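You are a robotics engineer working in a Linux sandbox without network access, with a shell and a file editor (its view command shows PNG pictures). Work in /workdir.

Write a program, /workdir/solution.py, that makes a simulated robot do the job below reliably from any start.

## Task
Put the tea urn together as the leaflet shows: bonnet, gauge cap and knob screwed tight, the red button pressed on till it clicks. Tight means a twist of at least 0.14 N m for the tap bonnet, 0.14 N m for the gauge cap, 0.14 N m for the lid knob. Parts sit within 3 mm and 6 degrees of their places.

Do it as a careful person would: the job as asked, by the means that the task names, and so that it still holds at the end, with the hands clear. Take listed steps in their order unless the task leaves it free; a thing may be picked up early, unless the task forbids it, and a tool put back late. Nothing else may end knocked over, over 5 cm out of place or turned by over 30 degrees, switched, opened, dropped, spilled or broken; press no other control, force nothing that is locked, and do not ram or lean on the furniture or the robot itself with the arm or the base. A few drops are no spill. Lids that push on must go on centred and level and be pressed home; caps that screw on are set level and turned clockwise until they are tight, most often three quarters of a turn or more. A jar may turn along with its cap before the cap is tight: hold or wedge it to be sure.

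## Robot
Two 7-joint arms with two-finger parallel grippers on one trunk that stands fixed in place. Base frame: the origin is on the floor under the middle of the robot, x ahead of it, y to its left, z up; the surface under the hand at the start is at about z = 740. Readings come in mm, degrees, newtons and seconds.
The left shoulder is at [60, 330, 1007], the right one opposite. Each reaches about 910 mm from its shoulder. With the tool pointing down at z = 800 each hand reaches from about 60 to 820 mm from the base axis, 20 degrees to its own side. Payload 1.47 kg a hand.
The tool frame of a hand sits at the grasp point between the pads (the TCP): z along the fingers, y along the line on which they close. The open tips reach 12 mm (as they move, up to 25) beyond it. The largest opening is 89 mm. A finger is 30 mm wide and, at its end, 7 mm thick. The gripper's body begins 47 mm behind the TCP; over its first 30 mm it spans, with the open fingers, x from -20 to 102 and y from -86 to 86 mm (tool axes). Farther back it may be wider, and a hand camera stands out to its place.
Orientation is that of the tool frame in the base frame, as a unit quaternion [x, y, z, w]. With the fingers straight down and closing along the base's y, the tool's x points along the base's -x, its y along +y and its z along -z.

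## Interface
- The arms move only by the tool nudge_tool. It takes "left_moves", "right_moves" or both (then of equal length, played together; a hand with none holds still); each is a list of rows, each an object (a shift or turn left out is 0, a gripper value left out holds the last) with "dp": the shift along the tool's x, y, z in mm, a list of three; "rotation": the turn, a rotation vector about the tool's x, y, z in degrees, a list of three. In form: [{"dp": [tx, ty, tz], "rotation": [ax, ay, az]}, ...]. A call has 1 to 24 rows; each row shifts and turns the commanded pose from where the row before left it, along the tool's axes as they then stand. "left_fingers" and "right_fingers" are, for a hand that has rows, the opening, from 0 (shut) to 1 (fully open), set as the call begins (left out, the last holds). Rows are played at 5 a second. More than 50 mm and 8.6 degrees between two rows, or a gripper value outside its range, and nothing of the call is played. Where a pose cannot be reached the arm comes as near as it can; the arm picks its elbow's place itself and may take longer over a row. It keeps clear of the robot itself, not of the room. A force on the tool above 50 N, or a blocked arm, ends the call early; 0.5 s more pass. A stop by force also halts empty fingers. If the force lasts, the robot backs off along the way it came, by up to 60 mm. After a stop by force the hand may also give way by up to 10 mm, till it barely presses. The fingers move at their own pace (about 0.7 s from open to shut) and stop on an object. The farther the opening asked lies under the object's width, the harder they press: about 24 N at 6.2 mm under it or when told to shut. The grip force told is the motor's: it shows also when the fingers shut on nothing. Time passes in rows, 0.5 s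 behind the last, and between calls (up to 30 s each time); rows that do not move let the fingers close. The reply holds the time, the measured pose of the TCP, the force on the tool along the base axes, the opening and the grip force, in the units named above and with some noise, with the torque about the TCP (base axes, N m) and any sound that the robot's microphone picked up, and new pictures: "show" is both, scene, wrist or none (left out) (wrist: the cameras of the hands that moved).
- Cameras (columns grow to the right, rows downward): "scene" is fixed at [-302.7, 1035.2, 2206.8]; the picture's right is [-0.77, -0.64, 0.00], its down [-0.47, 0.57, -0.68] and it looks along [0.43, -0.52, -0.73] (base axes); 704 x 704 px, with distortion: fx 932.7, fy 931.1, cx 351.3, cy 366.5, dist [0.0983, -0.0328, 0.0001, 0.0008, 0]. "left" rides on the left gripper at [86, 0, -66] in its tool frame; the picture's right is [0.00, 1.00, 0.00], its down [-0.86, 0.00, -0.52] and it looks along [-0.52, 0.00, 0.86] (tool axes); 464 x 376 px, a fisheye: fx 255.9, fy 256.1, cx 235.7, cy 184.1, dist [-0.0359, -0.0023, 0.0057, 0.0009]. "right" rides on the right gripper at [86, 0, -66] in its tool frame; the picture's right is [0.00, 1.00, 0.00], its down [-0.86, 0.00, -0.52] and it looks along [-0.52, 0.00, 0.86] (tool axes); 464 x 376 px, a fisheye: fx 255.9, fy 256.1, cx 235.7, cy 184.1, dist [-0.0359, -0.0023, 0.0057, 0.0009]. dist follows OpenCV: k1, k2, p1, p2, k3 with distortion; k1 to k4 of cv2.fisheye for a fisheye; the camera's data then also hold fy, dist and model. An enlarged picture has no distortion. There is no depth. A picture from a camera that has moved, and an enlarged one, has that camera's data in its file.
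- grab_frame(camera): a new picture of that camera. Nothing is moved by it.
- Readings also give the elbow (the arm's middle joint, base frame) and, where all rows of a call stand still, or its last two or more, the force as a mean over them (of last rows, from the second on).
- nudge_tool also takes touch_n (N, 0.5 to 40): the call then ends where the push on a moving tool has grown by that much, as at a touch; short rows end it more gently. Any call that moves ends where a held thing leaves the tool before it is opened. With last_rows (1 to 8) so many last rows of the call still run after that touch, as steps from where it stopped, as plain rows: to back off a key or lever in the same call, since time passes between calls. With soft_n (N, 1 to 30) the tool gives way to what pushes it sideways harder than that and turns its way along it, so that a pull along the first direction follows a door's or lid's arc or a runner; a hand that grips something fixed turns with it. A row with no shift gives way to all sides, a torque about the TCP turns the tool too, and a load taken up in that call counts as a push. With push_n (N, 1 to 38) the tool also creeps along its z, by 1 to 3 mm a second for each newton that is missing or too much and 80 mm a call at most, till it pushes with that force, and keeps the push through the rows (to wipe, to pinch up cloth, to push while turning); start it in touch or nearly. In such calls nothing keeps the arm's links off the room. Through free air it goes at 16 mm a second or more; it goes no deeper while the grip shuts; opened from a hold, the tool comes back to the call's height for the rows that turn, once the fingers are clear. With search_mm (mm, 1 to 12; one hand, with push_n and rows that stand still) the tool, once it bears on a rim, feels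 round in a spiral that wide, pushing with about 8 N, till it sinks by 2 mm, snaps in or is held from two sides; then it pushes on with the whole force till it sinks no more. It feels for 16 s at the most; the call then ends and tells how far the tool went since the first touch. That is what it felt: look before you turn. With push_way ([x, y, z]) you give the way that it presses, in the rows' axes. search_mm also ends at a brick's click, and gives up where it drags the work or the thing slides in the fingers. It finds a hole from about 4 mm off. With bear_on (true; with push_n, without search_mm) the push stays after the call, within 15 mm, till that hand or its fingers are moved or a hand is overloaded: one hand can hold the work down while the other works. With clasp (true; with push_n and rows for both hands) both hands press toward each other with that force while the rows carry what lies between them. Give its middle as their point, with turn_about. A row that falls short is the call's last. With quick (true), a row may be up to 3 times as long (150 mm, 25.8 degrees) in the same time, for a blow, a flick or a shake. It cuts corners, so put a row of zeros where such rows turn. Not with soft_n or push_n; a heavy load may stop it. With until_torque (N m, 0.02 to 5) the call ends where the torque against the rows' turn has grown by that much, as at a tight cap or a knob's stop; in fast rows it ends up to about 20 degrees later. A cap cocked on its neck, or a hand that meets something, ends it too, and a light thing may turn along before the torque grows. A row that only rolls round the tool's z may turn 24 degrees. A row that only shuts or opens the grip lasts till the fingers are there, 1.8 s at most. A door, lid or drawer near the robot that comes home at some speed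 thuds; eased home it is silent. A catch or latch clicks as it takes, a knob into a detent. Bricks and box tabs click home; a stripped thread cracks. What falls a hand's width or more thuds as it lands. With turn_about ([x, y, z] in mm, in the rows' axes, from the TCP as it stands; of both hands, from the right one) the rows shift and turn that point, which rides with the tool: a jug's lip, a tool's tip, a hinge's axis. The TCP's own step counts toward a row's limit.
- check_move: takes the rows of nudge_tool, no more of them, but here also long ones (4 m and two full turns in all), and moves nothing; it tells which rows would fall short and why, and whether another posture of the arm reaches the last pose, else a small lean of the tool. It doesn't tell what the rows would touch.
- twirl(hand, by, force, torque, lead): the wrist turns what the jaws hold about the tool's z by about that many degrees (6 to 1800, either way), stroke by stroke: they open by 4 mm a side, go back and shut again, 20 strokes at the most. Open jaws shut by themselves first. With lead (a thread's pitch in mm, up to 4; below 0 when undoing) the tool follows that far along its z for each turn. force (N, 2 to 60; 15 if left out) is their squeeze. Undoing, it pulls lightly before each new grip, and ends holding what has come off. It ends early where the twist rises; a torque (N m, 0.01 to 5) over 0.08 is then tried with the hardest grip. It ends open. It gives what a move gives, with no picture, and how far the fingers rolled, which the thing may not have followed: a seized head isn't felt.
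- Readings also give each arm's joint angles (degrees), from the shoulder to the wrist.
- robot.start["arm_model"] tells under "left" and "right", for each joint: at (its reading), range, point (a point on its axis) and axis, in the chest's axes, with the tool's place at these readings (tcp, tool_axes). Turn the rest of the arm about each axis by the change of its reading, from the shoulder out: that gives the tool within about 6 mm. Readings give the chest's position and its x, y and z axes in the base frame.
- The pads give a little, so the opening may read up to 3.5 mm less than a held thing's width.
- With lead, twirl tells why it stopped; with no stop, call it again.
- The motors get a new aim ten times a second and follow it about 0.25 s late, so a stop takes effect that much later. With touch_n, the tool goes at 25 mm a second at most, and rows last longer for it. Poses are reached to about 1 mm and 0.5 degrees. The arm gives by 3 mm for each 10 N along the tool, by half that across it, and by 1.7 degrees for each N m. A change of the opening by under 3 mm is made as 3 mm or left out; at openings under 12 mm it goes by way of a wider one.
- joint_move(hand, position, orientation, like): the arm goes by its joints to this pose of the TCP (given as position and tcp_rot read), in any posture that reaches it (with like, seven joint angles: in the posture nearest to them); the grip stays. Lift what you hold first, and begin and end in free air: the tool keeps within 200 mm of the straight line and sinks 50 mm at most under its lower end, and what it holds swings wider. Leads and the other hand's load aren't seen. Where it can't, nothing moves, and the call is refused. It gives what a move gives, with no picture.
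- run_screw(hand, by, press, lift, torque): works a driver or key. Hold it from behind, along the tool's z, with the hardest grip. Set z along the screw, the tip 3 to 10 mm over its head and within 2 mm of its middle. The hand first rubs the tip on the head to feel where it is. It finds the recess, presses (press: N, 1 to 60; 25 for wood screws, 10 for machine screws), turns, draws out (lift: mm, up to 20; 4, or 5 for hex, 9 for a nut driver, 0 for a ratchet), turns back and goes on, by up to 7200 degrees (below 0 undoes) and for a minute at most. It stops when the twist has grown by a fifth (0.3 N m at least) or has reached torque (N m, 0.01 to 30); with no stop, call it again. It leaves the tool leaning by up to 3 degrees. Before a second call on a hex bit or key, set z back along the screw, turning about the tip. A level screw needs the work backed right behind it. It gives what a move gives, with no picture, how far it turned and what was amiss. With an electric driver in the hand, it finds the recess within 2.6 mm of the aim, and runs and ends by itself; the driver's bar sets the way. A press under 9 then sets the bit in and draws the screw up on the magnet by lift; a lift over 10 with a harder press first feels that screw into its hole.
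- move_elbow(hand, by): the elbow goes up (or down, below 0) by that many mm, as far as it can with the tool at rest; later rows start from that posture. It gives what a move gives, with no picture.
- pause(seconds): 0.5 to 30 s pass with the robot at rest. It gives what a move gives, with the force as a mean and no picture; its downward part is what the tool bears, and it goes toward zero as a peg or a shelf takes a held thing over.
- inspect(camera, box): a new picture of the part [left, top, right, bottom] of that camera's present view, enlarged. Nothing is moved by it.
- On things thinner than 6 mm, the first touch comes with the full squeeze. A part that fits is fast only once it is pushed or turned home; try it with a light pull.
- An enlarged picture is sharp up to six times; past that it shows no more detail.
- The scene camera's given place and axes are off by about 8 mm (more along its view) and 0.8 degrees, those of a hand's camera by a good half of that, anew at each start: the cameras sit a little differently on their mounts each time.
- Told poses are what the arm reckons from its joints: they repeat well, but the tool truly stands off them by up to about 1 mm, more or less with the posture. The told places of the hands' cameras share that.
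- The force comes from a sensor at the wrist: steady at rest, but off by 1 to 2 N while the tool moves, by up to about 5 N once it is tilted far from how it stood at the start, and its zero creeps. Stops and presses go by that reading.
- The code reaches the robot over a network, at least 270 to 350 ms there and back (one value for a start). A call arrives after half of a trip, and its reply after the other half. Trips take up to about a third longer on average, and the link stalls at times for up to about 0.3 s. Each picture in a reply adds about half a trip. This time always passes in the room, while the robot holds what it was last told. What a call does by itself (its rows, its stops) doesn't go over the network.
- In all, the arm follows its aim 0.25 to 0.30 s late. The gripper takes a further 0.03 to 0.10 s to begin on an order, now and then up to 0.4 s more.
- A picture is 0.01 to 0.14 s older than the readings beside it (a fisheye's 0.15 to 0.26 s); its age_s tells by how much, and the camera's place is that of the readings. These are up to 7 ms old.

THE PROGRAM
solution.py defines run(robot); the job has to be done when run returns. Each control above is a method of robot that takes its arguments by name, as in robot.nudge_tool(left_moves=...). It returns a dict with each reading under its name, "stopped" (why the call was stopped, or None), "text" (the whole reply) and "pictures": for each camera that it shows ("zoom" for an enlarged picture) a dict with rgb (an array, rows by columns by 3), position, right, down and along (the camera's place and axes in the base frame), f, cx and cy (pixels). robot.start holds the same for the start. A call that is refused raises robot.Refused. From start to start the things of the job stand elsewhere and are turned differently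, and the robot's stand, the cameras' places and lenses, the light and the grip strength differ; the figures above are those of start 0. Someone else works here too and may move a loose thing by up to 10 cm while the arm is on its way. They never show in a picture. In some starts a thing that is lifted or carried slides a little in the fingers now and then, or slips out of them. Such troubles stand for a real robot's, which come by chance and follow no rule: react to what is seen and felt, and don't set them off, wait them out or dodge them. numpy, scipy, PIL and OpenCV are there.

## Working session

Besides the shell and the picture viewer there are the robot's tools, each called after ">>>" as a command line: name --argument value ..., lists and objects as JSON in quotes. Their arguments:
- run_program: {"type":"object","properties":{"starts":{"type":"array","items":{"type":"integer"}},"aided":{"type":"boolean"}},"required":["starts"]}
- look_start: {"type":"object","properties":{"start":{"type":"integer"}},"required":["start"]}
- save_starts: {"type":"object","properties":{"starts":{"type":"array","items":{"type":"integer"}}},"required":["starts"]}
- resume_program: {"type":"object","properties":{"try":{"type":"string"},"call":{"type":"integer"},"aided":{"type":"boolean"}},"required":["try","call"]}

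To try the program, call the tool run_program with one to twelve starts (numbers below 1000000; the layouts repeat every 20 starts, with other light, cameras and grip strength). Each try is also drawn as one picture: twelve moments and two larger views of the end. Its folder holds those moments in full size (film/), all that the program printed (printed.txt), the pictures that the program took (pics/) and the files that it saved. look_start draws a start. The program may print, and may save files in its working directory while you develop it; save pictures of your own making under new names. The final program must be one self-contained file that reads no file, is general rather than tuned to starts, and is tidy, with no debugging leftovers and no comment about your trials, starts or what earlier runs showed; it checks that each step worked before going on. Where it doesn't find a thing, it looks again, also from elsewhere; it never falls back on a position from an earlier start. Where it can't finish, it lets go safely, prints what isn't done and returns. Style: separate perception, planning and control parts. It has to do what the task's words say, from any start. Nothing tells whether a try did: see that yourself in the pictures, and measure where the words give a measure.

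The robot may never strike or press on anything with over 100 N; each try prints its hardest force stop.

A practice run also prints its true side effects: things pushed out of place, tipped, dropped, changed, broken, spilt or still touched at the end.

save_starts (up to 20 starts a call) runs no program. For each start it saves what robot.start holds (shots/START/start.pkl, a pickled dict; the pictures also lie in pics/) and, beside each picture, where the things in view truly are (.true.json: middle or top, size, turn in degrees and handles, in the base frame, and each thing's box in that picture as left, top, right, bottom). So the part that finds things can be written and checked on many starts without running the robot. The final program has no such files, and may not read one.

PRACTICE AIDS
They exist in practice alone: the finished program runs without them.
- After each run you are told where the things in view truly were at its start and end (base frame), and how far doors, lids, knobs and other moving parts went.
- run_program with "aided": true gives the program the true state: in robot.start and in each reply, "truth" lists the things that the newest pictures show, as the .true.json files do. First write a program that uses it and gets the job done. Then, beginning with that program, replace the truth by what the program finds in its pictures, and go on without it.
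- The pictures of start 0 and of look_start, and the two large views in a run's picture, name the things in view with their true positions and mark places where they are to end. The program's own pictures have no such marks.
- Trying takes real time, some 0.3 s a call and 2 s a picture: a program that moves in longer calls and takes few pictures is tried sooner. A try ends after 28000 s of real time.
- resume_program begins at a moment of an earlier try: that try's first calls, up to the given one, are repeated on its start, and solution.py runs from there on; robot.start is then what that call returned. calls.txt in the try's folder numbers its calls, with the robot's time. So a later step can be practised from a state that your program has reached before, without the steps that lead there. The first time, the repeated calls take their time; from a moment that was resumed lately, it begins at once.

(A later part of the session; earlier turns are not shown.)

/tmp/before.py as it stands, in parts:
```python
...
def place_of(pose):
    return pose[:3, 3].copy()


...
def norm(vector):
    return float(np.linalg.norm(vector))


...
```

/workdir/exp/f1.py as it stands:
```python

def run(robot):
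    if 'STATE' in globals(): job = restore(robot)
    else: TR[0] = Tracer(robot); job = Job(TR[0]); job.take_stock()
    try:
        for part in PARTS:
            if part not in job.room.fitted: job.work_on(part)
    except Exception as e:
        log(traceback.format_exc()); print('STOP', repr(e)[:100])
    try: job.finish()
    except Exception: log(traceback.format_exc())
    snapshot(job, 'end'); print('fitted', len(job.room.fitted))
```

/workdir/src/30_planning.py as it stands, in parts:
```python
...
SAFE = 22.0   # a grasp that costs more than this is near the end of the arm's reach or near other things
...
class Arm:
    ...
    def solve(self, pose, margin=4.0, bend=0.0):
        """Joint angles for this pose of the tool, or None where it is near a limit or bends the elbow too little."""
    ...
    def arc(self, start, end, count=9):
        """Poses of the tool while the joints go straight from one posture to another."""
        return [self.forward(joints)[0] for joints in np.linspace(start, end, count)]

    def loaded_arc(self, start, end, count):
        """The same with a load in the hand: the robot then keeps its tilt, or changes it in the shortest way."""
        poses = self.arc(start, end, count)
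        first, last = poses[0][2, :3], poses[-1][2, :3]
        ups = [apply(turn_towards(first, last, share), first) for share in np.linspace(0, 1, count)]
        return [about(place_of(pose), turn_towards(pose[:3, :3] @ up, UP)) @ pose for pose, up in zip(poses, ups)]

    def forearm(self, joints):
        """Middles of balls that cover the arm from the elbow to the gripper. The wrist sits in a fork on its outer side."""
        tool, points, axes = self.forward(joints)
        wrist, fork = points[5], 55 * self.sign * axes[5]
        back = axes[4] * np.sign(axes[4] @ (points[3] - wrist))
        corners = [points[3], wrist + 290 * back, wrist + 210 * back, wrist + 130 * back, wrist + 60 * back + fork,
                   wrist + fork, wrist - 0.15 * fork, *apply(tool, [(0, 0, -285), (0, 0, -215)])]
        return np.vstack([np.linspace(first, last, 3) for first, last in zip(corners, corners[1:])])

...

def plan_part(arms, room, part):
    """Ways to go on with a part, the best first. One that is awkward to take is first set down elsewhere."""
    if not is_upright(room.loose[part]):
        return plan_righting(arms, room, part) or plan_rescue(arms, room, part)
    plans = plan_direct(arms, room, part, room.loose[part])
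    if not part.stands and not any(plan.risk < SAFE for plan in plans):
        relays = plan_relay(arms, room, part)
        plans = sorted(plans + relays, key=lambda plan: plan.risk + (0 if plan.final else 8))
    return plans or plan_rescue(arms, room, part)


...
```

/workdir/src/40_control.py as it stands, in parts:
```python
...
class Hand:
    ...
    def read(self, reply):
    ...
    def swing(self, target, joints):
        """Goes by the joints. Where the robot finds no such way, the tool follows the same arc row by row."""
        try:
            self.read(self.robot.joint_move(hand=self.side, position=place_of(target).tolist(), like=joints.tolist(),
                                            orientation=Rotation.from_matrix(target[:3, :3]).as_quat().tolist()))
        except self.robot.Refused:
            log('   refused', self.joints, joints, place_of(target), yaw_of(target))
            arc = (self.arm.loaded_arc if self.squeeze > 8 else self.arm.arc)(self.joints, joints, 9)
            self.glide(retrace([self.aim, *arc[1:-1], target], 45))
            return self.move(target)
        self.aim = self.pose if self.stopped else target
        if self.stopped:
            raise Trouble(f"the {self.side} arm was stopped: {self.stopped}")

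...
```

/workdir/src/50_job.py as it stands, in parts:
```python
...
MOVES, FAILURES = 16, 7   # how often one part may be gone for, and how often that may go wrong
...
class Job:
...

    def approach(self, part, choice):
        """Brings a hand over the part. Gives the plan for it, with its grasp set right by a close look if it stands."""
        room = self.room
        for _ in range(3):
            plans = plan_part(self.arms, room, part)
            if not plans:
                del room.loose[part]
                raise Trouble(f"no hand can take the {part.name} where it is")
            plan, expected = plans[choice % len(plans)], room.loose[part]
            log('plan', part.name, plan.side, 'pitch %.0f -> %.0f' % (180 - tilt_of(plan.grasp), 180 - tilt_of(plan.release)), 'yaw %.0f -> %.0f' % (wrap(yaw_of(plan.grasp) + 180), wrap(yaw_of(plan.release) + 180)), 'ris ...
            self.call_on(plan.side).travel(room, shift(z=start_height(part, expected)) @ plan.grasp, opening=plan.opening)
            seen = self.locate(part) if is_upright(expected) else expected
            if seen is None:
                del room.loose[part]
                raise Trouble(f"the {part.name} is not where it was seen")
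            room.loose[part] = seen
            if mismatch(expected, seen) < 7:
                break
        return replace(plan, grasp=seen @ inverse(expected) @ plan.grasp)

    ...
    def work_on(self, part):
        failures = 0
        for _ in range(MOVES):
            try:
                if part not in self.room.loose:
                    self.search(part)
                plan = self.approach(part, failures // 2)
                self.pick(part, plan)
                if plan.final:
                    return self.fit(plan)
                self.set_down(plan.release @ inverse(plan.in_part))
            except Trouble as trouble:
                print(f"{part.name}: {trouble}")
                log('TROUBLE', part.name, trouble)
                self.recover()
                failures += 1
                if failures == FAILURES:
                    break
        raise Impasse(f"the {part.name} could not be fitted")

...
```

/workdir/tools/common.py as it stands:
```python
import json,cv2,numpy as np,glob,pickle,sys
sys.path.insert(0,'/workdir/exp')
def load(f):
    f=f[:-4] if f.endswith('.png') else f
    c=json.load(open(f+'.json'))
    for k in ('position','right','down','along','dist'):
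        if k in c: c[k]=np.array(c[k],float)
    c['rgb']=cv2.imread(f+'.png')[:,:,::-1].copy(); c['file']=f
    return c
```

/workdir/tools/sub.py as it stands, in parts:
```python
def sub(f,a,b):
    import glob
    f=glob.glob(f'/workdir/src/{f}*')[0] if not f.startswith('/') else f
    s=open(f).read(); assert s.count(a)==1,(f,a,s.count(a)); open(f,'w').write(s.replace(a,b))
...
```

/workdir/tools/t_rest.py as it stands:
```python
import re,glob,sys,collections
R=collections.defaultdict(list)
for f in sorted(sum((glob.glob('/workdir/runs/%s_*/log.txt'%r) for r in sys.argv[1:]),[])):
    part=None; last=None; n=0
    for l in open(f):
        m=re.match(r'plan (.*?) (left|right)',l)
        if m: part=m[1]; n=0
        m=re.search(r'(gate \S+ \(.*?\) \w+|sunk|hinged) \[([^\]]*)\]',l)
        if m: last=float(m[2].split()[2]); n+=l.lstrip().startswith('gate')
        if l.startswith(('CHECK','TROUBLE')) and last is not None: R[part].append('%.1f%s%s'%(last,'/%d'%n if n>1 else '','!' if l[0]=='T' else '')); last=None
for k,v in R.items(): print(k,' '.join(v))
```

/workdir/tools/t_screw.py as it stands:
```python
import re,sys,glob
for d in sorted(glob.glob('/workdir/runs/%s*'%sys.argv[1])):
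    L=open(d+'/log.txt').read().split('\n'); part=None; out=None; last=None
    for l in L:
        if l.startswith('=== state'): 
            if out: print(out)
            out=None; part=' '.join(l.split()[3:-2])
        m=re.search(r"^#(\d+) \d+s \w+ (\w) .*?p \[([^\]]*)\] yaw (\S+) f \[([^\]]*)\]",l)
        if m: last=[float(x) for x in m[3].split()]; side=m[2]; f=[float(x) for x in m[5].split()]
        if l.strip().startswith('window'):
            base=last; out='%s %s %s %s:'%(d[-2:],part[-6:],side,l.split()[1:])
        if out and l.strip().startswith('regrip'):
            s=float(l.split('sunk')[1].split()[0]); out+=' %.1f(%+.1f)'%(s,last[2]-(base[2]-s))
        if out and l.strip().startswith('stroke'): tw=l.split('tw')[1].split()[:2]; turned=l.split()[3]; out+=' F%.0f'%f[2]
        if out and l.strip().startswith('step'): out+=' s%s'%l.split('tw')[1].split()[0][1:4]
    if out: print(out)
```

```bash
cd /workdir; grep -n "plan lid knob\|TROUBLE\|refused\|carrying\|REFUSED" runs/035_start94/log.txt | tail -n 45 | cut -c1-240; grep -n "plan lid knob" runs/*start14/log.txt runs/*start34/log.txt runs/*start54/log.txt runs/*start74/log.txt | head; grep -h "refused\|leant" runs/035_*/log.txt | cut -c1-220 | head -40
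```

```text
792:   carrying ['282/149', '282/73', '290/60']
832:   carrying ['62/477', '79/384', '301/236', '301/30', '309/0']
870:   carrying ['301/211', '299/36']
895:plan lid knob left pitch 24 -> 24 yaw -75 -> 60 risk 10 cost 31 tilt 0 final
917:   carrying ['307/71', '307/0']
931:#616 joint_move REFUSED it found no way there; nothing moved
932:   refused [ 18.8  41.5  -1.6  45.5  21.4  80.1 121.4] [30.75 39.85  0.   41.6  -1.62 94.68 21.86] [ 620.48    5.07 1084.85] -8.678799829546856
941:TROUBLE lid knob the left hand can't reach its pose
942:   carrying ['307/147']
970:plan lid knob left pitch 24 -> 24 yaw -75 -> 60 risk 10 cost 31 tilt 0 final
998:   carrying ['307/73', '307/0']
1010:#685 joint_move REFUSED it found no way there; nothing moved
1011:   refused [ 18.7  42.1  -1.3  44.   21.1  80.7 121.9] [30.77 40.6   0.   40.18 -1.65 95.31 21.97] [ 621.43    4.38 1085.75] -8.567214709968606
1020:TROUBLE lid knob the left hand can't reach its pose
1021:   carrying ['307/148']
1043:plan lid knob left pitch 24 -> 24 yaw -75 -> 60 risk 10 cost 31 tilt 0 final
1073:   carrying ['307/73', '307/0']
1087:#752 joint_move REFUSED it found no way there; nothing moved
1088:   refused [ 18.6  43.6  -0.8  41.9  20.8  81.5 122.3] [30.82 41.03  0.   39.7  -1.67 95.34 22.13] [ 622.33    3.23 1084.39] -8.453929138589066
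1097:TROUBLE lid knob the left hand can't reach its pose
1098:   carrying ['307/149']
1121:plan lid knob left pitch 24 -> 24 yaw -75 -> 60 risk 10 cost 31 tilt 0 final
1147:   carrying ['307/75', '307/0']
1159:#814 joint_move REFUSED it found no way there; nothing moved
1160:   refused [ 18.6  43.6  -0.8  41.6  20.9  81.4 122.4] [30.8  41.71  0.   38.36 -1.68 95.98 22.18] [ 623.22    3.18 1085.43] -8.355760570672693
1169:TROUBLE lid knob the left hand can't reach its pose
1170:   carrying ['307/150']
1195:plan lid knob left pitch 24 -> 24 yaw -75 -> 60 risk 10 cost 31 tilt 0 final
1224:   carrying ['307/74', '307/0']
1238:#883 joint_move REFUSED it found no way there; nothing moved
1239:   refused [ 18.3  44.4  -0.3  40.2  20.4  82.2 122.8] [30.79 41.87  0.   38.2  -1.68 95.99 22.22] [ 623.68    2.98 1084.77] -8.30912143053012
1248:TROUBLE lid knob the left hand can't reach its pose
1249:   carrying ['307/151']
1271:plan lid knob left pitch 24 -> 24 yaw -75 -> 60 risk 10 cost 31 tilt 0 final
1301:   carrying ['307/74', '307/0']
1315:#950 joint_move REFUSED it found no way there; nothing moved
1316:   refused [ 18.2  43.9  -0.7  41.   20.8  82.  122.2] [30.68 41.51  0.   38.77 -1.65 95.83 22.06] [ 623.5     4.44 1084.97] -8.37248313979405
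1325:TROUBLE lid knob the left hand can't reach its pose
1326:   carrying ['307/151']
1352:plan lid knob left pitch 24 -> 24 yaw -75 -> 60 risk 10 cost 31 tilt 0 final
1380:   carrying ['307/75', '307/0']
1397:#1022 joint_move REFUSED it found no way there; nothing moved
1398:   refused [ 18.2  45.4  -1.   38.4  20.9  83.2 122.5] [30.64 42.03  0.   37.92 -1.65 96.15 22.12] [ 624.54    4.33 1084.67] -8.265169617147642
1407:TROUBLE lid knob the left hand can't reach its pose
1408:   carrying ['307/153']
runs/025_start54/log.txt:891:plan lid knob left pitch 24 -> 24 yaw -75 -> 60 risk 9 cost 30 tilt 0 final
runs/027_start74/log.txt:890:plan lid knob left pitch 24 -> 24 yaw -75 -> 60 risk 11 cost 32 tilt 0 final
   refused [ 18.8  41.5  -1.6  45.5  21.4  80.1 121.4] [30.75 39.85  0.   41.6  -1.62 94.68 21.86] [ 620.48    5.07 1084.85] -8.678799829546856
   refused [ 18.7  42.1  -1.3  44.   21.1  80.7 121.9] [30.77 40.6   0.   40.18 -1.65 95.31 21.97] [ 621.43    4.38 1085.75] -8.567214709968606
   refused [ 18.6  43.6  -0.8  41.9  20.8  81.5 122.3] [30.82 41.03  0.   39.7  -1.67 95.34 22.13] [ 622.33    3.23 1084.39] -8.453929138589066
   refused [ 18.6  43.6  -0.8  41.6  20.9  81.4 122.4] [30.8  41.71  0.   38.36 -1.68 95.98 22.18] [ 623.22    3.18 1085.43] -8.355760570672693
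   refused [ 18.3  44.4  -0.3  40.2  20.4  82.2 122.8] [30.79 41.87  0.   38.2  -1.68 95.99 22.22] [ 623.68    2.98 1084.77] -8.30912143053012
   refused [ 18.2  43.9  -0.7  41.   20.8  82.  122.2] [30.68 41.51  0.   38.77 -1.65 95.83 22.06] [ 623.5     4.44 1084.97] -8.37248313979405
   refused [ 18.2  45.4  -1.   38.4  20.9  83.2 122.5] [30.64 42.03  0.   37.92 -1.65 96.15 22.12] [ 624.54    4.33 1084.67] -8.265169617147642grep: runs/*start14/log.txt: No such file or directory
```

```bash
cd /workdir; grep -H "TROUBLE" runs/035_*/log.txt | grep -v start94 | cut -c1-200 | head -50; python3 tools/t_rest.py 035 | tail -n 25 | cut -c1-220; python3 tools/t_screw.py 035 | tail -n 40 | cut -c1-200
```

```text
runs/035_start88/log.txt:TROUBLE drip pan the drip pan has slid in the fingers
runs/035_start90/log.txt:TROUBLE drip pan it slipped out of the fingers
runs/035_start91/log.txt:TROUBLE water spreader the fingers don't hold the water spreader: they stand at 0.0 mm
runs/035_start91/log.txt:TROUBLE water spreader the water spreader is not where it was seen
runs/035_start93/log.txt:TROUBLE tap spring it slipped out of the fingers
runs/035_start96/log.txt:TROUBLE drip grid the drip grid has slid in the fingers
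runs/035_start96/log.txt:TROUBLE pump stem the left arm was stopped: stopped (left hand): the held thing left the tool; the commanded pose is now the measured one
runs/035_start96/log.txt:TROUBLE pump stem the left arm was stopped: stopped (left hand): the held thing left the tool; the commanded pose is now the measured one
runs/035_start96/log.txt:TROUBLE leaf basket the fingers don't hold the leaf basket: they stand at 0.0 mm
runs/035_start96/log.txt:TROUBLE leaf basket the leaf basket is not where it was seen
runs/035_start96/log.txt:TROUBLE urn lid it slipped out of the fingers
runs/035_start97/log.txt:TROUBLE water spreader it slipped out of the fingers
runs/035_start99/log.txt:TROUBLE urn lid the fingers don't hold the urn lid: they stand at 0.0 mm
runs/035_start99/log.txt:TROUBLE urn lid the urn lid is not where it was seen
drip pan 6.5 6.5 5.9 6.8 6.6 6.4 6.5 6.2 5.9 6.5 6.3 7.0
drip grid 10.2/4 11.5 10.4 10.5 10.5 11.3 10.2 10.7 10.5 10.7 10.7 11.3
tap plunger 121.8 121.9 122.1 122.0 122.0 122.0 122.0 122.4 122.1 122.2 122.1 122.1
tap spring 142.3 142.3 142.0 142.2 141.2 141.7/3 142.0 142.6 142.3 142.8 142.2 142.3
tap bonnet 141.7/2 141.2/2 141.6/2 141.7/2 141.8/2 142.4/2 141.7/2 141.6/2 141.2/2 141.9/2 141.6/2 141.8/2
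red tap button 160.2 160.4 160.2 159.9 160.4 160.1 159.9 159.9 160.1 160.2 159.9 161.2
gauge tube 119.6/2 119.3/2 119.0/2 118.4/2 119.0/2 119.0/2 118.4/2 119.8/2 119.4/2 118.6/2 119.2/2 119.2/2
gauge cap 253.4 253.5 253.6 253.3 253.7 253.8 254.4 254.0 253.9 253.6 253.7 253.9
pump stem 110.1 110.2 110.0 110.3 110.0 110.7 110.5 110.0 109.9 110.2 110.1 110.2
leaf basket 179.4 180.7 180.6 179.6 180.0 179.4 180.4 179.4 180.3 180.2 180.1 179.9
white filter disc 169.7 169.3 169.4 168.9 169.4 169.2 169.6 169.3 169.4 169.7 169.6 169.3
water spreader 210.5 210.6 210.3 210.1 210.4 210.4 210.6 210.6 210.4 210.4 210.7 210.6
sealing ring 247.9 246.5 247.9 247.5 247.8 248.0 248.1 247.7 247.6 247.6 247.5 247.8
urn lid 243.5 243.4 243.0 243.2 243.1 243.3 243.2 243.4 243.0 243.3 243.2 243.2
lid knob 277.5 276.6 277.3 277.2 277.2 276.5 277.5 277.1 277.5 277.3 276.7
88 bonnet r ['50', '-50']: F2 0.4(-0.2) F2 1.0(+0.4) F3 1.6(+0.6) F4 2.1(-0.1) F3 2.5(+0.3) F6 2.9(-0.1) F4 3.5(-0.3) F2 3.9(+0.0) F3 4.2(+0.5) F4 4.9(+0.2) F4 5.1(+0.3) F-0 s.18 s.23
88 ge cap r ['160', '-160']: F2 0.8(+0.2) F4 2.4(-0.1) F2 4.2(+0.2) F0 s.12 s.22
88 d knob r ['165', '-155']: F4 0.7(-0.2) F5 1.5(+0.1) F5 2.4(-0.4) F6 3.6(+0.1) F2 s.18 s.23
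89 bonnet l ['50', '-45']: F2 0.1(+0.1) F1 0.7(-0.2) F2 1.3(-0.5) F2 1.8(-0.2) F2 2.5(-0.3) F2 3.1(-0.1) F2 3.6(+0.1) F2 4.2(-0.2) F2 4.7(-0.1) F2 5.4(-0.3) F3 6.0(-0.4) F0 s.20 s.13 s.17 s.49
89 ge cap r ['170', '-150']: F2 0.8(+0.7) F4 2.8(+0.3) F3 4.9(+0.1) F2 s.10 s.12 s.12 s.20 s.21
89 d knob r ['160', '-160']: F4 0.3(+0.3) F6 1.3(+0.2) F6 2.2(+0.3) F8 3.3(+0.6) F2 s.12 s.22
90 bonnet l ['45', '-35']: F3 0.1(+0.0) F4 0.5(+0.1) F5 0.8(-0.2) F4 1.0(+0.2) F5 1.4(+0.4) F5 1.9(+0.1) F4 2.3(+0.3) F5 2.7(+0.2) F6 3.3(+0.1) F4 3.9(+0.0) F3 4.3(+0.4) F5 4.7(-0.2) F3 5.1(-0.2) F2 s
90 ge cap r ['160', '-160']: F1 0.8(+0.1) F2 2.7(-0.1) F3 4.5(+0.0) F1 s.16 s.20 s.11 s.20 s.16 s.26
90 d knob r ['170', '-155']: F3 0.4(+0.3) F4 1.3(-0.4) F3 2.4(+0.4) F7 3.7(+0.1) F1 s.13 s.20 s.11 s.26
91 bonnet r ['35', '-50']: F5 0.3(-0.1) F5 0.7(-0.6) F4 1.2(+0.2) F6 1.7(-0.7) F6 2.2(-0.9) F3 2.9(-0.9) F4 3.4(-0.7) F5 3.8(-1.3) F4 4.3(-0.3) F5 4.7(-0.7) F5 5.1(-0.6) F5 5.6(-0.7) F0 s.14 s.17 s.21
91 ge cap r ['160', '-160']: F2 0.7(+0.2) F3 2.3(-0.1) F3 4.3(+0.2) F1 s.24
91 d knob r ['155', '-170']: F3 0.4(+0.3) F4 1.3(+0.2) F4 2.2(+0.1) F7 3.1(+0.2) F2 s.18 s.24
92 bonnet r ['40', '-50']: F3 0.3(+0.1) F4 0.8(+0.6) F5 1.2(-0.1) F5 1.7(+0.2) F4 2.5(+0.0) F4 3.0(+0.0) F4 3.3(+0.0) F4 4.0(+0.1) F4 5.0(+0.4) F6 5.7(+0.1) F6 6.0(-0.1) F4 6.0(+0.4) F0 s.20 s.23
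92 ge cap r ['165', '-160']: F2 0.9(-0.1) F3 2.8(+0.3) F3 4.8(-0.1) F1 s.18 s.20 s.17 s.23
92 d knob r ['155', '-165']: F3 0.6(+0.5) F4 1.7(+0.3) F3 2.8(-0.3) F8 3.8(+0.1) F0 s.08 s.10 s.21
93 bonnet l ['50', '-40']: F2 0.3(+0.3) F3 0.8(+0.1) F2 1.1(+0.2) F2 1.5(+0.3) F2 2.0(+0.4) F3 2.5(+0.2) F4 3.0(+0.4) F3 3.3(+0.1) F2 4.0(+0.4) F2 4.5(-0.2) F2 5.1(+0.4) F2 5.6(+0.1) F0 s.16 s.19 s.20
93 ge cap r ['160', '-160']: F2 1.0(+0.5) F2 3.1(+0.1) F3 4.9(-0.1) F0 s.09 s.20 s.12 s.22
93 d knob r ['170', '-150']: F2 0.4(-0.1) F2 1.3(+0.4) F3 2.2(+0.3) F5 3.4(+0.2) F-1 s.17 s.21 s.24
94 bonnet l ['45', '-35']: F2 0.3(+0.2) F4 0.6(+0.4) F5 0.9(+0.0) F2 1.7(+0.0) F3 2.1(-0.2) F2 2.5(-0.3) F3 2.7(-0.1) F4 3.0(+0.0) F2 3.4(+0.1) F2 3.9(+0.2) F4 4.2(+0.0) F3 4.5(+0.1) F2 5.0(+0.1) F1 s
94 ge cap r ['165', '-160']: F2 1.2(+0.5) F4 3.1(-0.2) F3 4.9(+0.6) F2 s.22
95 bonnet r ['40', '-50']: F3 0.3(+0.2) F5 0.8(+0.3) F5 1.3(+0.0) F4 1.7(+0.2) F4 2.4(+0.3) F5 2.9(+0.1) F4 3.3(-0.1) F4 4.0(+0.2) F4 4.6(+0.3) F5 5.2(+0.3) F6 5.9(+0.1) F5 6.0(-0.1) F1 s.17 s.18 s.24
95 ge cap r ['150', '-175']: F2 0.9(+0.1) F3 3.3(+0.1) F3 5.3(-0.3) F2 s.16 s.19 s.15 s.33
95 d knob r ['160', '-165']: F3 0.6(-0.3) F3 1.6(-0.1) F3 2.8(+0.2) F6 4.4(-0.3) F1 s.09 s.24
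96 bonnet r ['45', '-50']: F2 0.2(+0.3) F2 0.8(-0.0) F2 1.5(+0.3) F4 2.4(+0.0) F3 3.0(+0.4) F4 3.5(+0.3) F3 3.9(+0.1) F3 4.6(-0.1) F2 5.0(+0.4) F4 5.4(+0.1) F3 5.9(+0.0) F0 s.20 s.20 s.21
96 ge cap r ['170', '-150']: F2 1.1(+0.0) F3 2.9(-0.2) F2 4.8(-0.2) F0 s.21
96 d knob r ['160', '-160']: F1 0.4(+0.4) F2 1.4(+0.2) F2 2.5(-0.2) F6 3.5(+0.1) F-1 s.17 s.25
97 bonnet l ['50', '-45']: F3 0.2(-0.4) F3 0.7(+0.0) F3 1.3(-0.5) F3 1.8(-0.0) F5 2.3(-0.4) F3 2.8(-0.5) F3 3.2(+0.1) F4 3.7(-0.2) F3 4.3(-0.3) F3 5.0(+0.2) F4 5.5(-0.3) F2 s.19 s.20 s.18 s.06 F1 s.22
97 ge cap r ['170', '-150']: F1 1.0(+0.2) F3 3.3(+0.0) F4 5.5(+0.3) F1 s.25
97 d knob r ['160', '-160']: F3 0.9(-0.2) F4 1.9(+0.1) F4 2.9(-0.1) F8 4.0(-0.6) F6 s.18 s.23
98 bonnet r ['50', '-50']: F3 0.3(+0.5) F3 0.9(+0.4) F4 1.7(+0.3) F3 2.0(+0.5) F4 2.7(-0.2) F2 2.9(+0.2) F2 3.6(+0.3) F3 4.2(+0.1) F4 4.7(+0.2) F4 5.1(+0.5) F3 5.8(+0.5) F0 s.25
98 ge cap l ['165', '-165']: F0 1.1(+0.3) F2 2.8(+0.6) F2 4.7(+0.6) F0 s.18 s.21
98 d knob r ['170', '-155']: F2 0.4(+0.3) F3 1.3(+0.3) F2 2.3(+0.1) F6 3.5(-0.1) F-0 s.08 s.19 s.22
99 bonnet l ['45', '-45']: F2 0.3(+0.0) F2 0.8(-0.1) F1 1.3(-0.1) F2 1.6(-0.2) F3 2.0(-0.4) F2 2.2(-0.2) F2 2.6(-0.4) F3 3.1(-0.2) F2 3.5(-0.5) F3 4.1(-0.2) F2 4.6(+0.2) F4 5.1(-0.3) F0 s.19 s.21
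99 ge cap r ['170', '-150']: F2 0.9(-0.3) F3 2.6(+0.5) F4 4.5(+0.2) F2 s.17 s.21
99 d knob r ['160', '-165']: F4 0.2(+0.5) F4 1.3(+0.3) F5 2.5(+0.4) F8 3.7(+0.1) F1 s.13 s.20 s.25
```

```bash
cd /workdir; cat tools/final.py; cat tools/dev.sh; cat tools/ld.py; cat tools/sub.py; sed -n 1,120p tools/mock.py | cut -c1-200
```

```text
"""builds the final solution.py (no log lines, no dev wrapper)"""
import glob, re, py_compile, subprocess, time
text=''.join(open(f).read() for f in sorted(glob.glob('/workdir/src/[0-9]*.py')))
text=''.join(l for l in text.splitlines(True) if not l.lstrip().startswith('log('))
assert not re.search(r'(?<![.\w])log\(',text)
open('/workdir/solution.py','w').write(text); py_compile.compile('/workdir/solution.py',doraise=True)
print(len(text.splitlines()),'lines, longest',max(map(len,text.splitlines())),time.strftime('%H:%M'))
#!/bin/bash
# dev.sh main.py [state.b64]
cd /workdir; cat src/[0-9]*.py exp/dev.py > solution.py
[ -n "$2" ] && echo "STATE='$(cat $2)'" >> solution.py
cat $1 >> solution.py; python3 -m py_compile solution.py; date
"""load(run, state) -> G, arms, room"""
import glob,pickle,base64,zlib,numpy as np,cv2
def source():
    G={'__name__':'sol'}; exec(compile(''.join(open(f).read() for f in sorted(glob.glob('/workdir/src/[0-9]*.py'))),'src','exec'),G); G['log']=lambda *a:None
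    np.set_printoptions(precision=1,suppress=True,linewidth=170); return G
def load(G,path):
    st=pickle.loads(zlib.decompress(base64.b64decode(open(path).read()))); S=int(path.split('start')[1].split('/')[0])%20
    start=dict(pickle.load(open(f'/workdir/shots/{S}/start.pkl','rb')),arm_model=st['start']['arm_model'])
    arms={k:G['Arm'](start,k) for k in ('right','left')}; sh=G['shift']; by={p.name:p for p in G['PARTS']}
    room=G['Room']([(G['PLATFORM'],sh(z=740)),*[(G['ARM_BASE'],sh(*a.shoulder[:2],740)) for a in arms.values()]])
    room.urn=st['urn']; room.loose={by[k]:v for k,v in st['loose'].items()}; room.fitted=[by[k] for k in st['fitted']]; room.holder=st['holder']
    room.clutter,room.brink=(st[k] and G['Ground'](cv2.resize(st[k][0].astype(np.float32),None,fx=4,fy=4),st[k][1],st[k][2]/4) for k in ('clutter','brink'))
    return arms,room
def sub(f,a,b):
    import glob
    f=glob.glob(f'/workdir/src/{f}*')[0] if not f.startswith('/') else f
    s=open(f).read(); assert s.count(a)==1,(f,a,s.count(a)); open(f,'w').write(s.replace(a,b))
def cut(f,a,b,new):
    """replace from marker a up to (not including) marker b"""
    import glob
    f=glob.glob(f'/workdir/src/{f}*')[0] if not f.startswith('/') else f
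    s=open(f).read(); assert s.count(a)==1,(f,a,s.count(a)); i=s.index(a); j=len(s) if b is None else s.index(b,i+1); open(f,'w').write(s[:i]+new+s[j:])
"""dry run of solution.py with a kinematic fake robot and stubbed perception: mock.py START..."""
import sys,os,time; sys.path.insert(0,'/workdir/tools')
from common import *
from scipy.spatial.transform import Rotation as Ro
def main(S):
    os.makedirs(f'/tmp/mock{S}',exist_ok=True); os.chdir(f'/tmp/mock{S}')
    for f in glob.glob('*'): os.remove(f)
    G={'__name__':'sol'}; exec(compile(open('/workdir/solution.py').read(),'/workdir/solution.py','exec'),G)
    shift,turn,Block,Ground,place_of=[G[k] for k in 'shift turn Block Ground place_of'.split()]
    T={}
    for c in ('scene','left','right'):
        for t in json.load(open(f'/workdir/shots/{S}/pics/000_{c}.true.json'))['things']: T[t['name']]=t
    urn=shift(*(np.array(T['tea urn']['centre'][:2])+[50,18]),740)
    X,Y=np.meshgrid(np.arange(100,1000,5.),np.arange(-800,800,5.)); P=np.dstack([X,Y,0*X+745])-place_of(urn)*(1,1,0)
    class Chart:
        def __init__(s,*a): pass
        def backdrop(s,things): return np.zeros((4,4)),np.zeros((4,4)),np.zeros((4,4))
        def newcomers(s,*a): return [],[]
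        def unknown(s,things): return (Ground(np.minimum(Block((195,400),(58,525),(0,1e4)).distance(P),Block((-150,250),(-1000,-560),(0,1e4)).distance(P)),(100,-800),5.),Ground(-Block((-265,420),(-120
    spare=iter([(330,-80),(330,80),(330,160)]); L={}
    for p in G['PARTS']:
        t=T.get(p.name); L[p]=shift(*t['centre'][:2],740+p.stands)@turn(z=t['yaw']+90) if t else shift(urn[0,3]+next(spare)[1]/4,urn[1,3]+150*(-1 if p.name[:2] in('ga','li','ur','se') else 1),740+p.st
    G.update(Chart=Chart,find_rim=lambda *a:urn,calibrate=lambda v,u:(np.eye(4),urn,.9),find_parts=lambda c,parts,*a:{p:L[p] for p in parts},refine=lambda v,sh,pose,*a,**k:(pose,.9))
    jobs=[]; init=G['Job'].__init__
    def new(s,*a): jobs.append(s); init(s,*a)
    G['Job'].__init__=new
    cur=[None]; wo=G['Job'].work_on
    def work(s,part): cur[0]=part; R.turned=0; return wo(s,part)
    ap=G["Job"].approach
    def appr(s,part,*a): cur[0]=part; return ap(s,part,*a)
    G["Job"].approach=appr
    WID=[0]; pk=G['Job'].pick
    def pick(s,part,plan): WID[0]=plan.width; return pk(s,part,plan)
    G['Job'].pick=pick
    sd=G['Job'].set_down
    def setd(s,pose):
        p=s.grip.part; t=G['tilt_of'](pose); L[p]=shift(*pose[:2,3],740)@turn(z=G['yaw_of'](pose)) if t<45 else shift(z=740-G['apply'](pose,p.skin)[:,2].min())@pose
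        TR=G['TR'][0]; c=G['apply'](L[p],(0,0,p.height/2)); T[p.name]=dict(name=p.name,centre=list(c),tilt=t,yaw=0); return sd(s,pose)
    G['Job'].set_down=setd
    def dropped(p):
        rng=np.random.default_rng(S); L[p]=shift(*L[p][:2,3],740)@turn(z=rng.uniform(0,360))@p.lying(p.tilts[1 if p.stands else rng.integers(1,len(p.tilts))]); G['TR'][0].truth[p.name]=dict(name=p.nam
    G.update(find_lying=lambda v,p,pt:(L[p],.9),MOCK_DROP=dropped)
    G['Job'].work_on=work
    class Robot:
        class Refused(Exception): pass
        def __init__(s):
            s.start=pickle.load(open(f'/workdir/shots/{S}/start.pkl','rb'))
            s.start['truth']=list(T.values()); s.r=dict(s.start); s.P={}; s.C={}; s.t=0; s.n=0; s.turned=0
            s.arms={k:G['Arm'](s.start,k) for k in ('left','right')}
            for k in ('left','right'):
                P=shift(*s.r[k+'_position']); P[:3,:3]=Ro.from_quat(s.r[k+'_tcp_rot']).as_matrix(); s.P[k]=P
                s.C[k]=np.linalg.inv(P)@G['View'](s.start['pictures'][k],s.start['pictures'][k]['position'],np.eye(4)).told
        def reply(s,**k):
            s.n+=1
            for h,P in s.P.items(): s.r[h+'_position']=P[:3,3].round(1); s.r[h+'_tcp_rot']=Ro.from_matrix(P[:3,:3]).as_quat().round(3)
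            return {**s.r,'clock':s.t,**k}
        def nudge_tool(s,**k):
            part=cur[0]; grip=jobs[0].grip; out={}
            for h in s.P:
                rows=k.get(h+'_moves',[]); assert len(rows)<=24
                if h+'_fingers' in k: s.r[h+'_finger_gap']=k[h+'_fingers']*88.8 or WID[0]; s.r[h+'_finger_force']=0 if k[h+'_fingers'] else 28
                for r in rows:
                    q=3 if k.get("quick") else 1; assert np.linalg.norm(r["dp"])<=50*q and np.linalg.norm(r["rotation"])<=8.6*q,r
                    N=s.P[h]@G['nudge']([*r['dp'],*r['rotation']]); s.t+=.2
                    if grip and s.r[h+'_finger_force']:
                        q=N@grip.held; at=np.linalg.norm((q-jobs[0].room.site(part))[:2,3])<12
                        if at and part.thread: s.turned+=np.linalg.norm(r['rotation'])
                        floor=740+(part.rest-min(part.thread,max(0,s.turned-30)*part.lead/360)-part.drop if at else part.stands if G['is_upright'](q) and part.stands else -30)
                        if at and part.oblong and q[2,3]<floor+3 and q[0,3]>jobs[0].room.site(part)[0,3]+1:
                            s.P[h]=shift(x=jobs[0].room.site(part)[0,3]+1-q[0,3])@N; return s.reply(stopped='touch',text='')
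                        if q[2,3]<floor:
                            N=shift(z=floor-q[2,3])@N
                            if 'touch_n' in k: s.P[h]=N; return s.reply(stopped='touch',text='heard: snap' if k['touch_n']>10 else '')
                    s.P[h]=N
                if rows and s.arms[h].solve(s.P[h],0.) is None: print('UNREACHABLE',h,s.P[h][:3,3],part and part.name)
                if rows: s.r[h+'_moment']=[0,0,0.3*(s.r[h+'_finger_force']>0 and bool(part and part.thread) and s.turned>30+360*part.thread/part.lead)]
            s.t+=.9; return s.reply()
        def joint_move(s,hand,position,orientation,like):
            s.P[hand]=shift(*position); s.P[hand][:3,:3]=Ro.from_quat(orientation).as_matrix(); s.t+=4; return s.reply()
        def pause(s,seconds): return s.reply()
        def pic(s,c):
            if c=='scene': return s.start['pictures'][c]
            C=s.P[c]@s.C[c]; return dict(s.start['pictures'][c],rgb=np.full((376,464,3),90,np.uint8),position=C[:3,3],right=C[:3,0],down=C[:3,1],along=C[:3,2])
        def grab_frame(s,camera): return s.reply(pictures={camera:s.pic(camera)})
        def inspect(s,camera,box): return s.reply(pictures={'zoom':s.pic(camera)})
    R=Robot(); t0=time.process_time(); G['run'](R); print('mock',S,'done %.0f s, %d calls, cpu %.0f'%(R.t,R.n,time.process_time()-t0),flush=True)
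for S in sys.argv[1:]: main(int(S))
```

```bash
cd /workdir; cp -r src src_old12; cat > /tmp/ed.py <<'EOF'
exec(open('/workdir/tools/sub.py').read())
sub('30','''    def forearm(self, joints):''','''    def open_arc(self, start, end, loaded):
        """The arc between two postures: the one for a load only where the arm reaches all along it."""
        poses = self.loaded_arc(start, end, 9)
        return poses if loaded and all(self.solve(pose, 1.0, 31.0) is not None for pose in poses[1:-1]) else self.arc(start, end)

    def forearm(self, joints):''')
sub('40','''the tool follows the same arc row by row."""''','''the tool follows the arc row by row."""''')
sub('40','''            arc = (self.arm.loaded_arc if self.squeeze > 8 else self.arm.arc)(self.joints, joints, 9)
''','''            arc = self.arm.open_arc(self.joints, joints, self.squeeze > 8)
''')
sub('30','''def plan_part(arms, room, part):
    """Ways to go on with a part, the best first. One that is awkward to take is first set down elsewhere."""''',
'''def plan_part(arms, room, part, spent):
    """Ways to go on with a part, the best first.

    It is first set down elsewhere if it is awkward to take, or if no more direct ways are left than have been spent in vain.
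    """''')
sub('30','''    if not part.stands and not any(plan.risk < SAFE for plan in plans):''','''    if not part.stands and (len(plans) <= spent or not any(plan.risk < SAFE for plan in plans)):''')
sub('50','''    def approach(self, part, choice):''','''    def approach(self, part, spent):''')
sub('50','plans = plan_part(self.arms, room, part)','plans = plan_part(self.arms, room, part, spent)')
sub('50','plans[choice % len(plans)]','plans[spent % len(plans)]')
sub('50','''        failures = 0
        for _ in range(MOVES):''','''        """Goes for a part until it is fitted, in another way after every second try from the same place."""
        failures, places = 0, []
        for _ in range(MOVES):''')
sub('50','''                plan = self.approach(part, failures // 2)
''','''                places.append(place_of(self.room.loose[part]))
                plan = self.approach(part, sum(norm(place - places[-1]) < 25 for place in places[:-1]) // 2)
''')
EOF
python3 /tmp/ed.py; grep -n "plan_part\|approach" exp/dev.py exp/f1.py exp/f2.py tools/mock.py | cut -c1-160; ls runs/035_start94/ | head -50; cat exp/e9.py; cat exp/f2.py; cat exp/dev.py | cut -c1-220
```

```text
tools/mock.py:29:    ap=G["Job"].approach
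tools/mock.py:31:    G["Job"].approach=appr
calls.txt
film
film.png
fit_074_1.jpg
fit_074_1.pkl
fit_1003_94.jpg
fit_1003_94.pkl
fit_140_2.jpg
fit_140_2.pkl
fit_155_3.jpg
fit_155_3.pkl
fit_155_4.jpg
fit_155_4.pkl
fit_155_5.jpg
fit_155_5.pkl
fit_155_6.jpg
fit_155_6.pkl
fit_165_7.jpg
fit_165_7.pkl
fit_170_8.jpg
fit_170_8.pkl
fit_183_10.jpg
fit_183_10.pkl
fit_183_11.jpg
fit_183_11.pkl
fit_183_12.jpg
fit_183_12.pkl
fit_183_9.jpg
fit_183_9.pkl
fit_196_13.jpg
fit_196_13.pkl
fit_201_14.jpg
fit_201_14.pkl
fit_212_15.jpg
fit_212_15.pkl
fit_212_16.jpg
fit_212_16.pkl
fit_212_17.jpg
fit_212_17.pkl
fit_212_18.jpg
fit_212_18.pkl
fit_218_19.jpg
fit_218_19.pkl
fit_231_20.jpg
fit_231_20.pkl
fit_246_21.jpg
fit_246_21.pkl
fit_246_22.jpg
fit_246_22.pkl
fit_246_23.jpg

def run(robot):
    global SCENE
    SCENE = robot.start['pictures']['scene']
    job = restore(robot); room = job.room; TR[0].n = 0
    for hand in job.hands.values(): hand.rise_to(TABLE + 390)
    for part, q0, q1 in ((TAP_BUTTON, [26.2, 51.6, 0., 63., 6.6, 64.9, 93.2], [15.6, 44.7, 0., 86.2, 65.5, 55.1, -117.6]), (TAP_PLUNGER, [29.2, 56.1, 0., 54.1, -2.8, 72.9, 139.6], [25.7, 47.2, 0., 78.3, 52.3, 54.9, 7.2])):
        plan = job.approach(part, 0); job.pick(part, plan); hand = job.hand; q0, q1 = np.array(q0), np.array(q1)
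        T = hand.arm.forward(q0)[0]
        hand.travel(room, T)
        hand.sink_to(shift(z=-25) @ T, 4); hand.rise_to(T[2, 3]); hand.move(T)
        try: hand.swing(hand.arm.forward(q1)[0], q1)
        except Trouble as t: print(t)
        TR[0].grab_frame(camera='scene')
        hand.rise_to(TABLE + 230)

def run(robot):
    job = restore(robot); done = 0
    try:
        for part in PARTS:
            if part not in job.room.fitted and done < COUNT: job.work_on(part); done += 1
    except Exception as e:
        log(traceback.format_exc()); print('STOP', repr(e)[:100])
    try: job.finish()
    except Exception: log(traceback.format_exc())
    snapshot(job, 'end'); print('fitted', len(job.room.fitted))
COUNT = 3; DEADLINE[0] = 1600


# ---------------- development wrapper (never part of the final file) ----------------
import pickle, base64, time, os, traceback
np.set_printoptions(precision=2, suppress=True, linewidth=170)
LOG = open('log.txt', 'w')
def log(*a): print(*a, file=LOG, flush=True)
class Tracer:
    def __init__(s, robot, start=None, n=0):
        s.robot, s.Refused, s.n, s.truth, s.clock = robot, robot.Refused, n, {}, 0
        s.start = dict(robot.start)
        if start:
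            for k in ('arm_model', 'pictures'): s.start[k] = start[k]
            s.first = start
        else: s.first = robot.start
        s.note(robot.start)
    def note(s, r):
        t = r.get('truth') or []
        for x in (t['things'] if isinstance(t, dict) else t): s.truth[x['name']] = dict(x, n=s.n)
    def __getattr__(s, name):
        def f(**k):
            s.n += 1
            if getattr(s, 'clock', 0) > DEADLINE[0]: DEADLINE[0] = 1e9; raise RuntimeError('clock')
            try: r = getattr(s.robot, name)(**k)
            except s.robot.Refused as e:
                log('#%d' % s.n, name, 'REFUSED', e); raise
            s.note(r); s.clock = r.get('clock', getattr(s, 'clock', 0))
            side = k.get('hand') or k.get('camera') or ('left' if 'left_moves' in k else 'right' if 'right_moves' in k else getattr(s, 'side', 'left'))
            s.side = side if side != 'scene' else s.side
            if name in ('inspect', 'grab_frame', 'check_move'): log('#%d' % s.n, name, side, r['text'][:300] if name == 'check_move' else '')
            else:
                g = lambda q: np.array(r[side + '_' + q])
                o = {a: (np.round(b, 2).tolist() if not isinstance(b, (str, bool)) else b) for a, b in k.items() if not a.endswith('_moves') and a not in ('position', 'orientation', 'like', 'hand')}
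                snd = [x for x in r['text'].replace('\n', ' ').split('. ') if any(w in x.lower() for w in ('sound', 'click', 'thud', 'crack', 'microphone', 'felt', 'short'))]
                R = Rotation.from_quat(g('tcp_rot')).as_matrix()
                log('#%d %.0fs' % (s.n, r['clock']), name[:5], side[0], len(k.get(side + '_moves', [])), o or '', 'p', g('position'), 'yaw %.1f' % wrap(yaw_of(R) + 180), 'f', g('contact_force'), 'm', g('moment'), 'gap', 
                odd = [x for x in r['text'].split('\n') if not x.startswith(('left', 'right', 'chest', 'clock', 'stopped', 'stops so far'))]
                if odd: log('    TEXT', odd)
            return r
        return f
TR = [None]; DEADLINE = [1900]
def draw(view, shape, pose, tag):
    k = 1.5; im = cv2.resize(np.sqrt(view.rgb[:, :, ::-1] * 255.).astype(np.uint8), None, fx=k, fy=k)
    for u in view.project(apply(pose, view.edge_points(shape, pose)[:, :3])): cv2.circle(im, tuple((((u + .5) * k - .5) * 16).astype(int)), 14, (0, 0, 255), -1, 16, 4)
    cv2.imwrite('fit_%03d_%s.jpg' % (TR[0].n, tag), im)
_refine = refine; _count = [0]
def refine(views, shape, pose, spread, *a, **k):
    out, sup = _refine(views, shape, pose, spread, *a, **k); d = inverse(pose) @ out; _count[0] += 1
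    log('   fit', _count[0], 'at', place_of(out), 'd', place_of(d), rotation_of(d), 'sup %.2f' % sup)
    if len(views) <= 2:
        draw(views[0], shape, out, str(_count[0]))
        pickle.dump(([dict(v.__dict__, image=None, rgb=None, blockers=[p for _, p in v.blockers]) for v in views], pose, out, spread), open('fit_%03d_%d.pkl' % (TR[0].n, _count[0]), 'wb'))
    return out, sup
def snapshot(job, tag):
    named = lambda d: {p.name: v for p, v in d.items()}
    first = {'arm_model': TR[0].first['arm_model'], 'pictures': {k: dict(v, rgb=np.zeros((376, 464, 3), np.uint8)) for k, v in TR[0].first['pictures'].items() if k != 'scene'}}
    g = lambda q: q and (q.gaps[::4, ::4].clip(-120, 120).astype(np.int8), q.corner, 4 * q.step)
    st = dict(n=TR[0].n, start=first, urn=job.room.urn, loose=named(job.room.loose), fitted=[p.name for p in job.room.fitted], truth=TR[0].truth, side=job.hand.side,
              hands={k: (h.mount, h.camera) for k, h in job.hands.items()}, holder=job.room.holder, backdrop=job.backdrop and [(b[::2, ::2] * 20.).round().astype(np.int8) for b in job.backdrop], clutter=g(job.room.clutte
    import zlib; open('state_%03d_%s.b64' % (TR[0].n, tag.replace(' ', '_')), 'wb').write(base64.b64encode(zlib.compress(pickle.dumps(st))))
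    log('=== state', TR[0].n, tag, 'cpu %.0f' % time.process_time())
def restore(robot):
    import zlib; st = pickle.loads(zlib.decompress(base64.b64decode(STATE)))
    TR[0] = Tracer(robot, st['start'], st['n']); TR[0].truth = {**st['truth'], **TR[0].truth}
    job = Job(TR[0]); by = {p.name: p for p in PARTS}; room = job.room
    room.urn = st['urn']; room.loose = {by[k]: v for k, v in st['loose'].items()}; room.fitted = [by[k] for k in st['fitted']]
    room.clutter, room.brink = (st[k] and Ground(cv2.resize(st[k][0].astype(np.float32), None, fx=4, fy=4), st[k][1], st[k][2] / 4) for k in ('clutter', 'brink')); room.holder = st['holder']; job.backdrop = st['backdrop'
    if job.backdrop: job.backdrop[2] = job.backdrop[2] > 0.5
    job.calibrated = set(job.hands) if room.urn is not None else set(); job.hand = job.hands[st['side']]
    for k, h in job.hands.items(): h.mount, h.camera = st['hands'][k]
    return job
CUR = [None]
def tlog(tag, part):
    t = TR[0].truth.get(part.name)
    if t: log('   TRUTH', tag, part.name, t['centre'], 'z', t.get('foot_top_z'), 'tilt', t.get('tilt'), 'yaw', t.get('yaw'), 'age', TR[0].n - t['n'])
def wrap_method(cls, name, before=None, after=None):
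    old = getattr(cls, name)
    def new(self, *a, **k):
        if before: before(self, *a, **k)
        try: return old(self, *a, **k)
        finally:
            if after: after(self, *a, **k)
    setattr(cls, name, new)
def _begin(job, part):
    CUR[0] = part
    if job.room.urn is not None: snapshot(job, part.name)
wrap_method(Job, 'work_on', before=_begin)
wrap_method(Job, 'survey', after=lambda job, d: snapshot(job, 'surveyed'))
wrap_method(Job, 'examine', after=lambda job, part, place: tlog('examined', part))
wrap_method(Job, 'locate', after=lambda job, part: tlog('look', part))
wrap_method(Job, 'check', after=lambda job, part, m: tlog('end', part))
wrap_method(Job, 'line_up', after=lambda job: (tlog('hover', CUR[0]), log('   held', apply(job.grip.pose, (0, 0, CUR[0].height / 2)), 'tilt %.1f' % tilt_of(job.grip.pose))))
def true_pose(part):
    t = TR[0].truth[part.name]; return shift(*t['centre'][:2], 740 + part.stands) @ turn(z=t['yaw'] + 90)
def peek(job, point, half=60, tag=''):
    c = TR[0].first['pictures'].get('scene') or SCENE
    if c is None: return
    X = np.array([(np.array(point) - c['position']) @ np.array(c[k]) for k in ('right', 'down', 'along')]); u = X[:2] / X[2]; u = u * (1 + c['dist'][0] * (u @ u)) * c['f'] + [c['cx'], c['cy']]
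    h = half * c['f'] / X[2]; u = np.clip(u, h, 704 - h)
    TR[0].inspect(camera='scene', box=[float(a) for a in (*(u - h), *(u + h))])

SCENE = None
```

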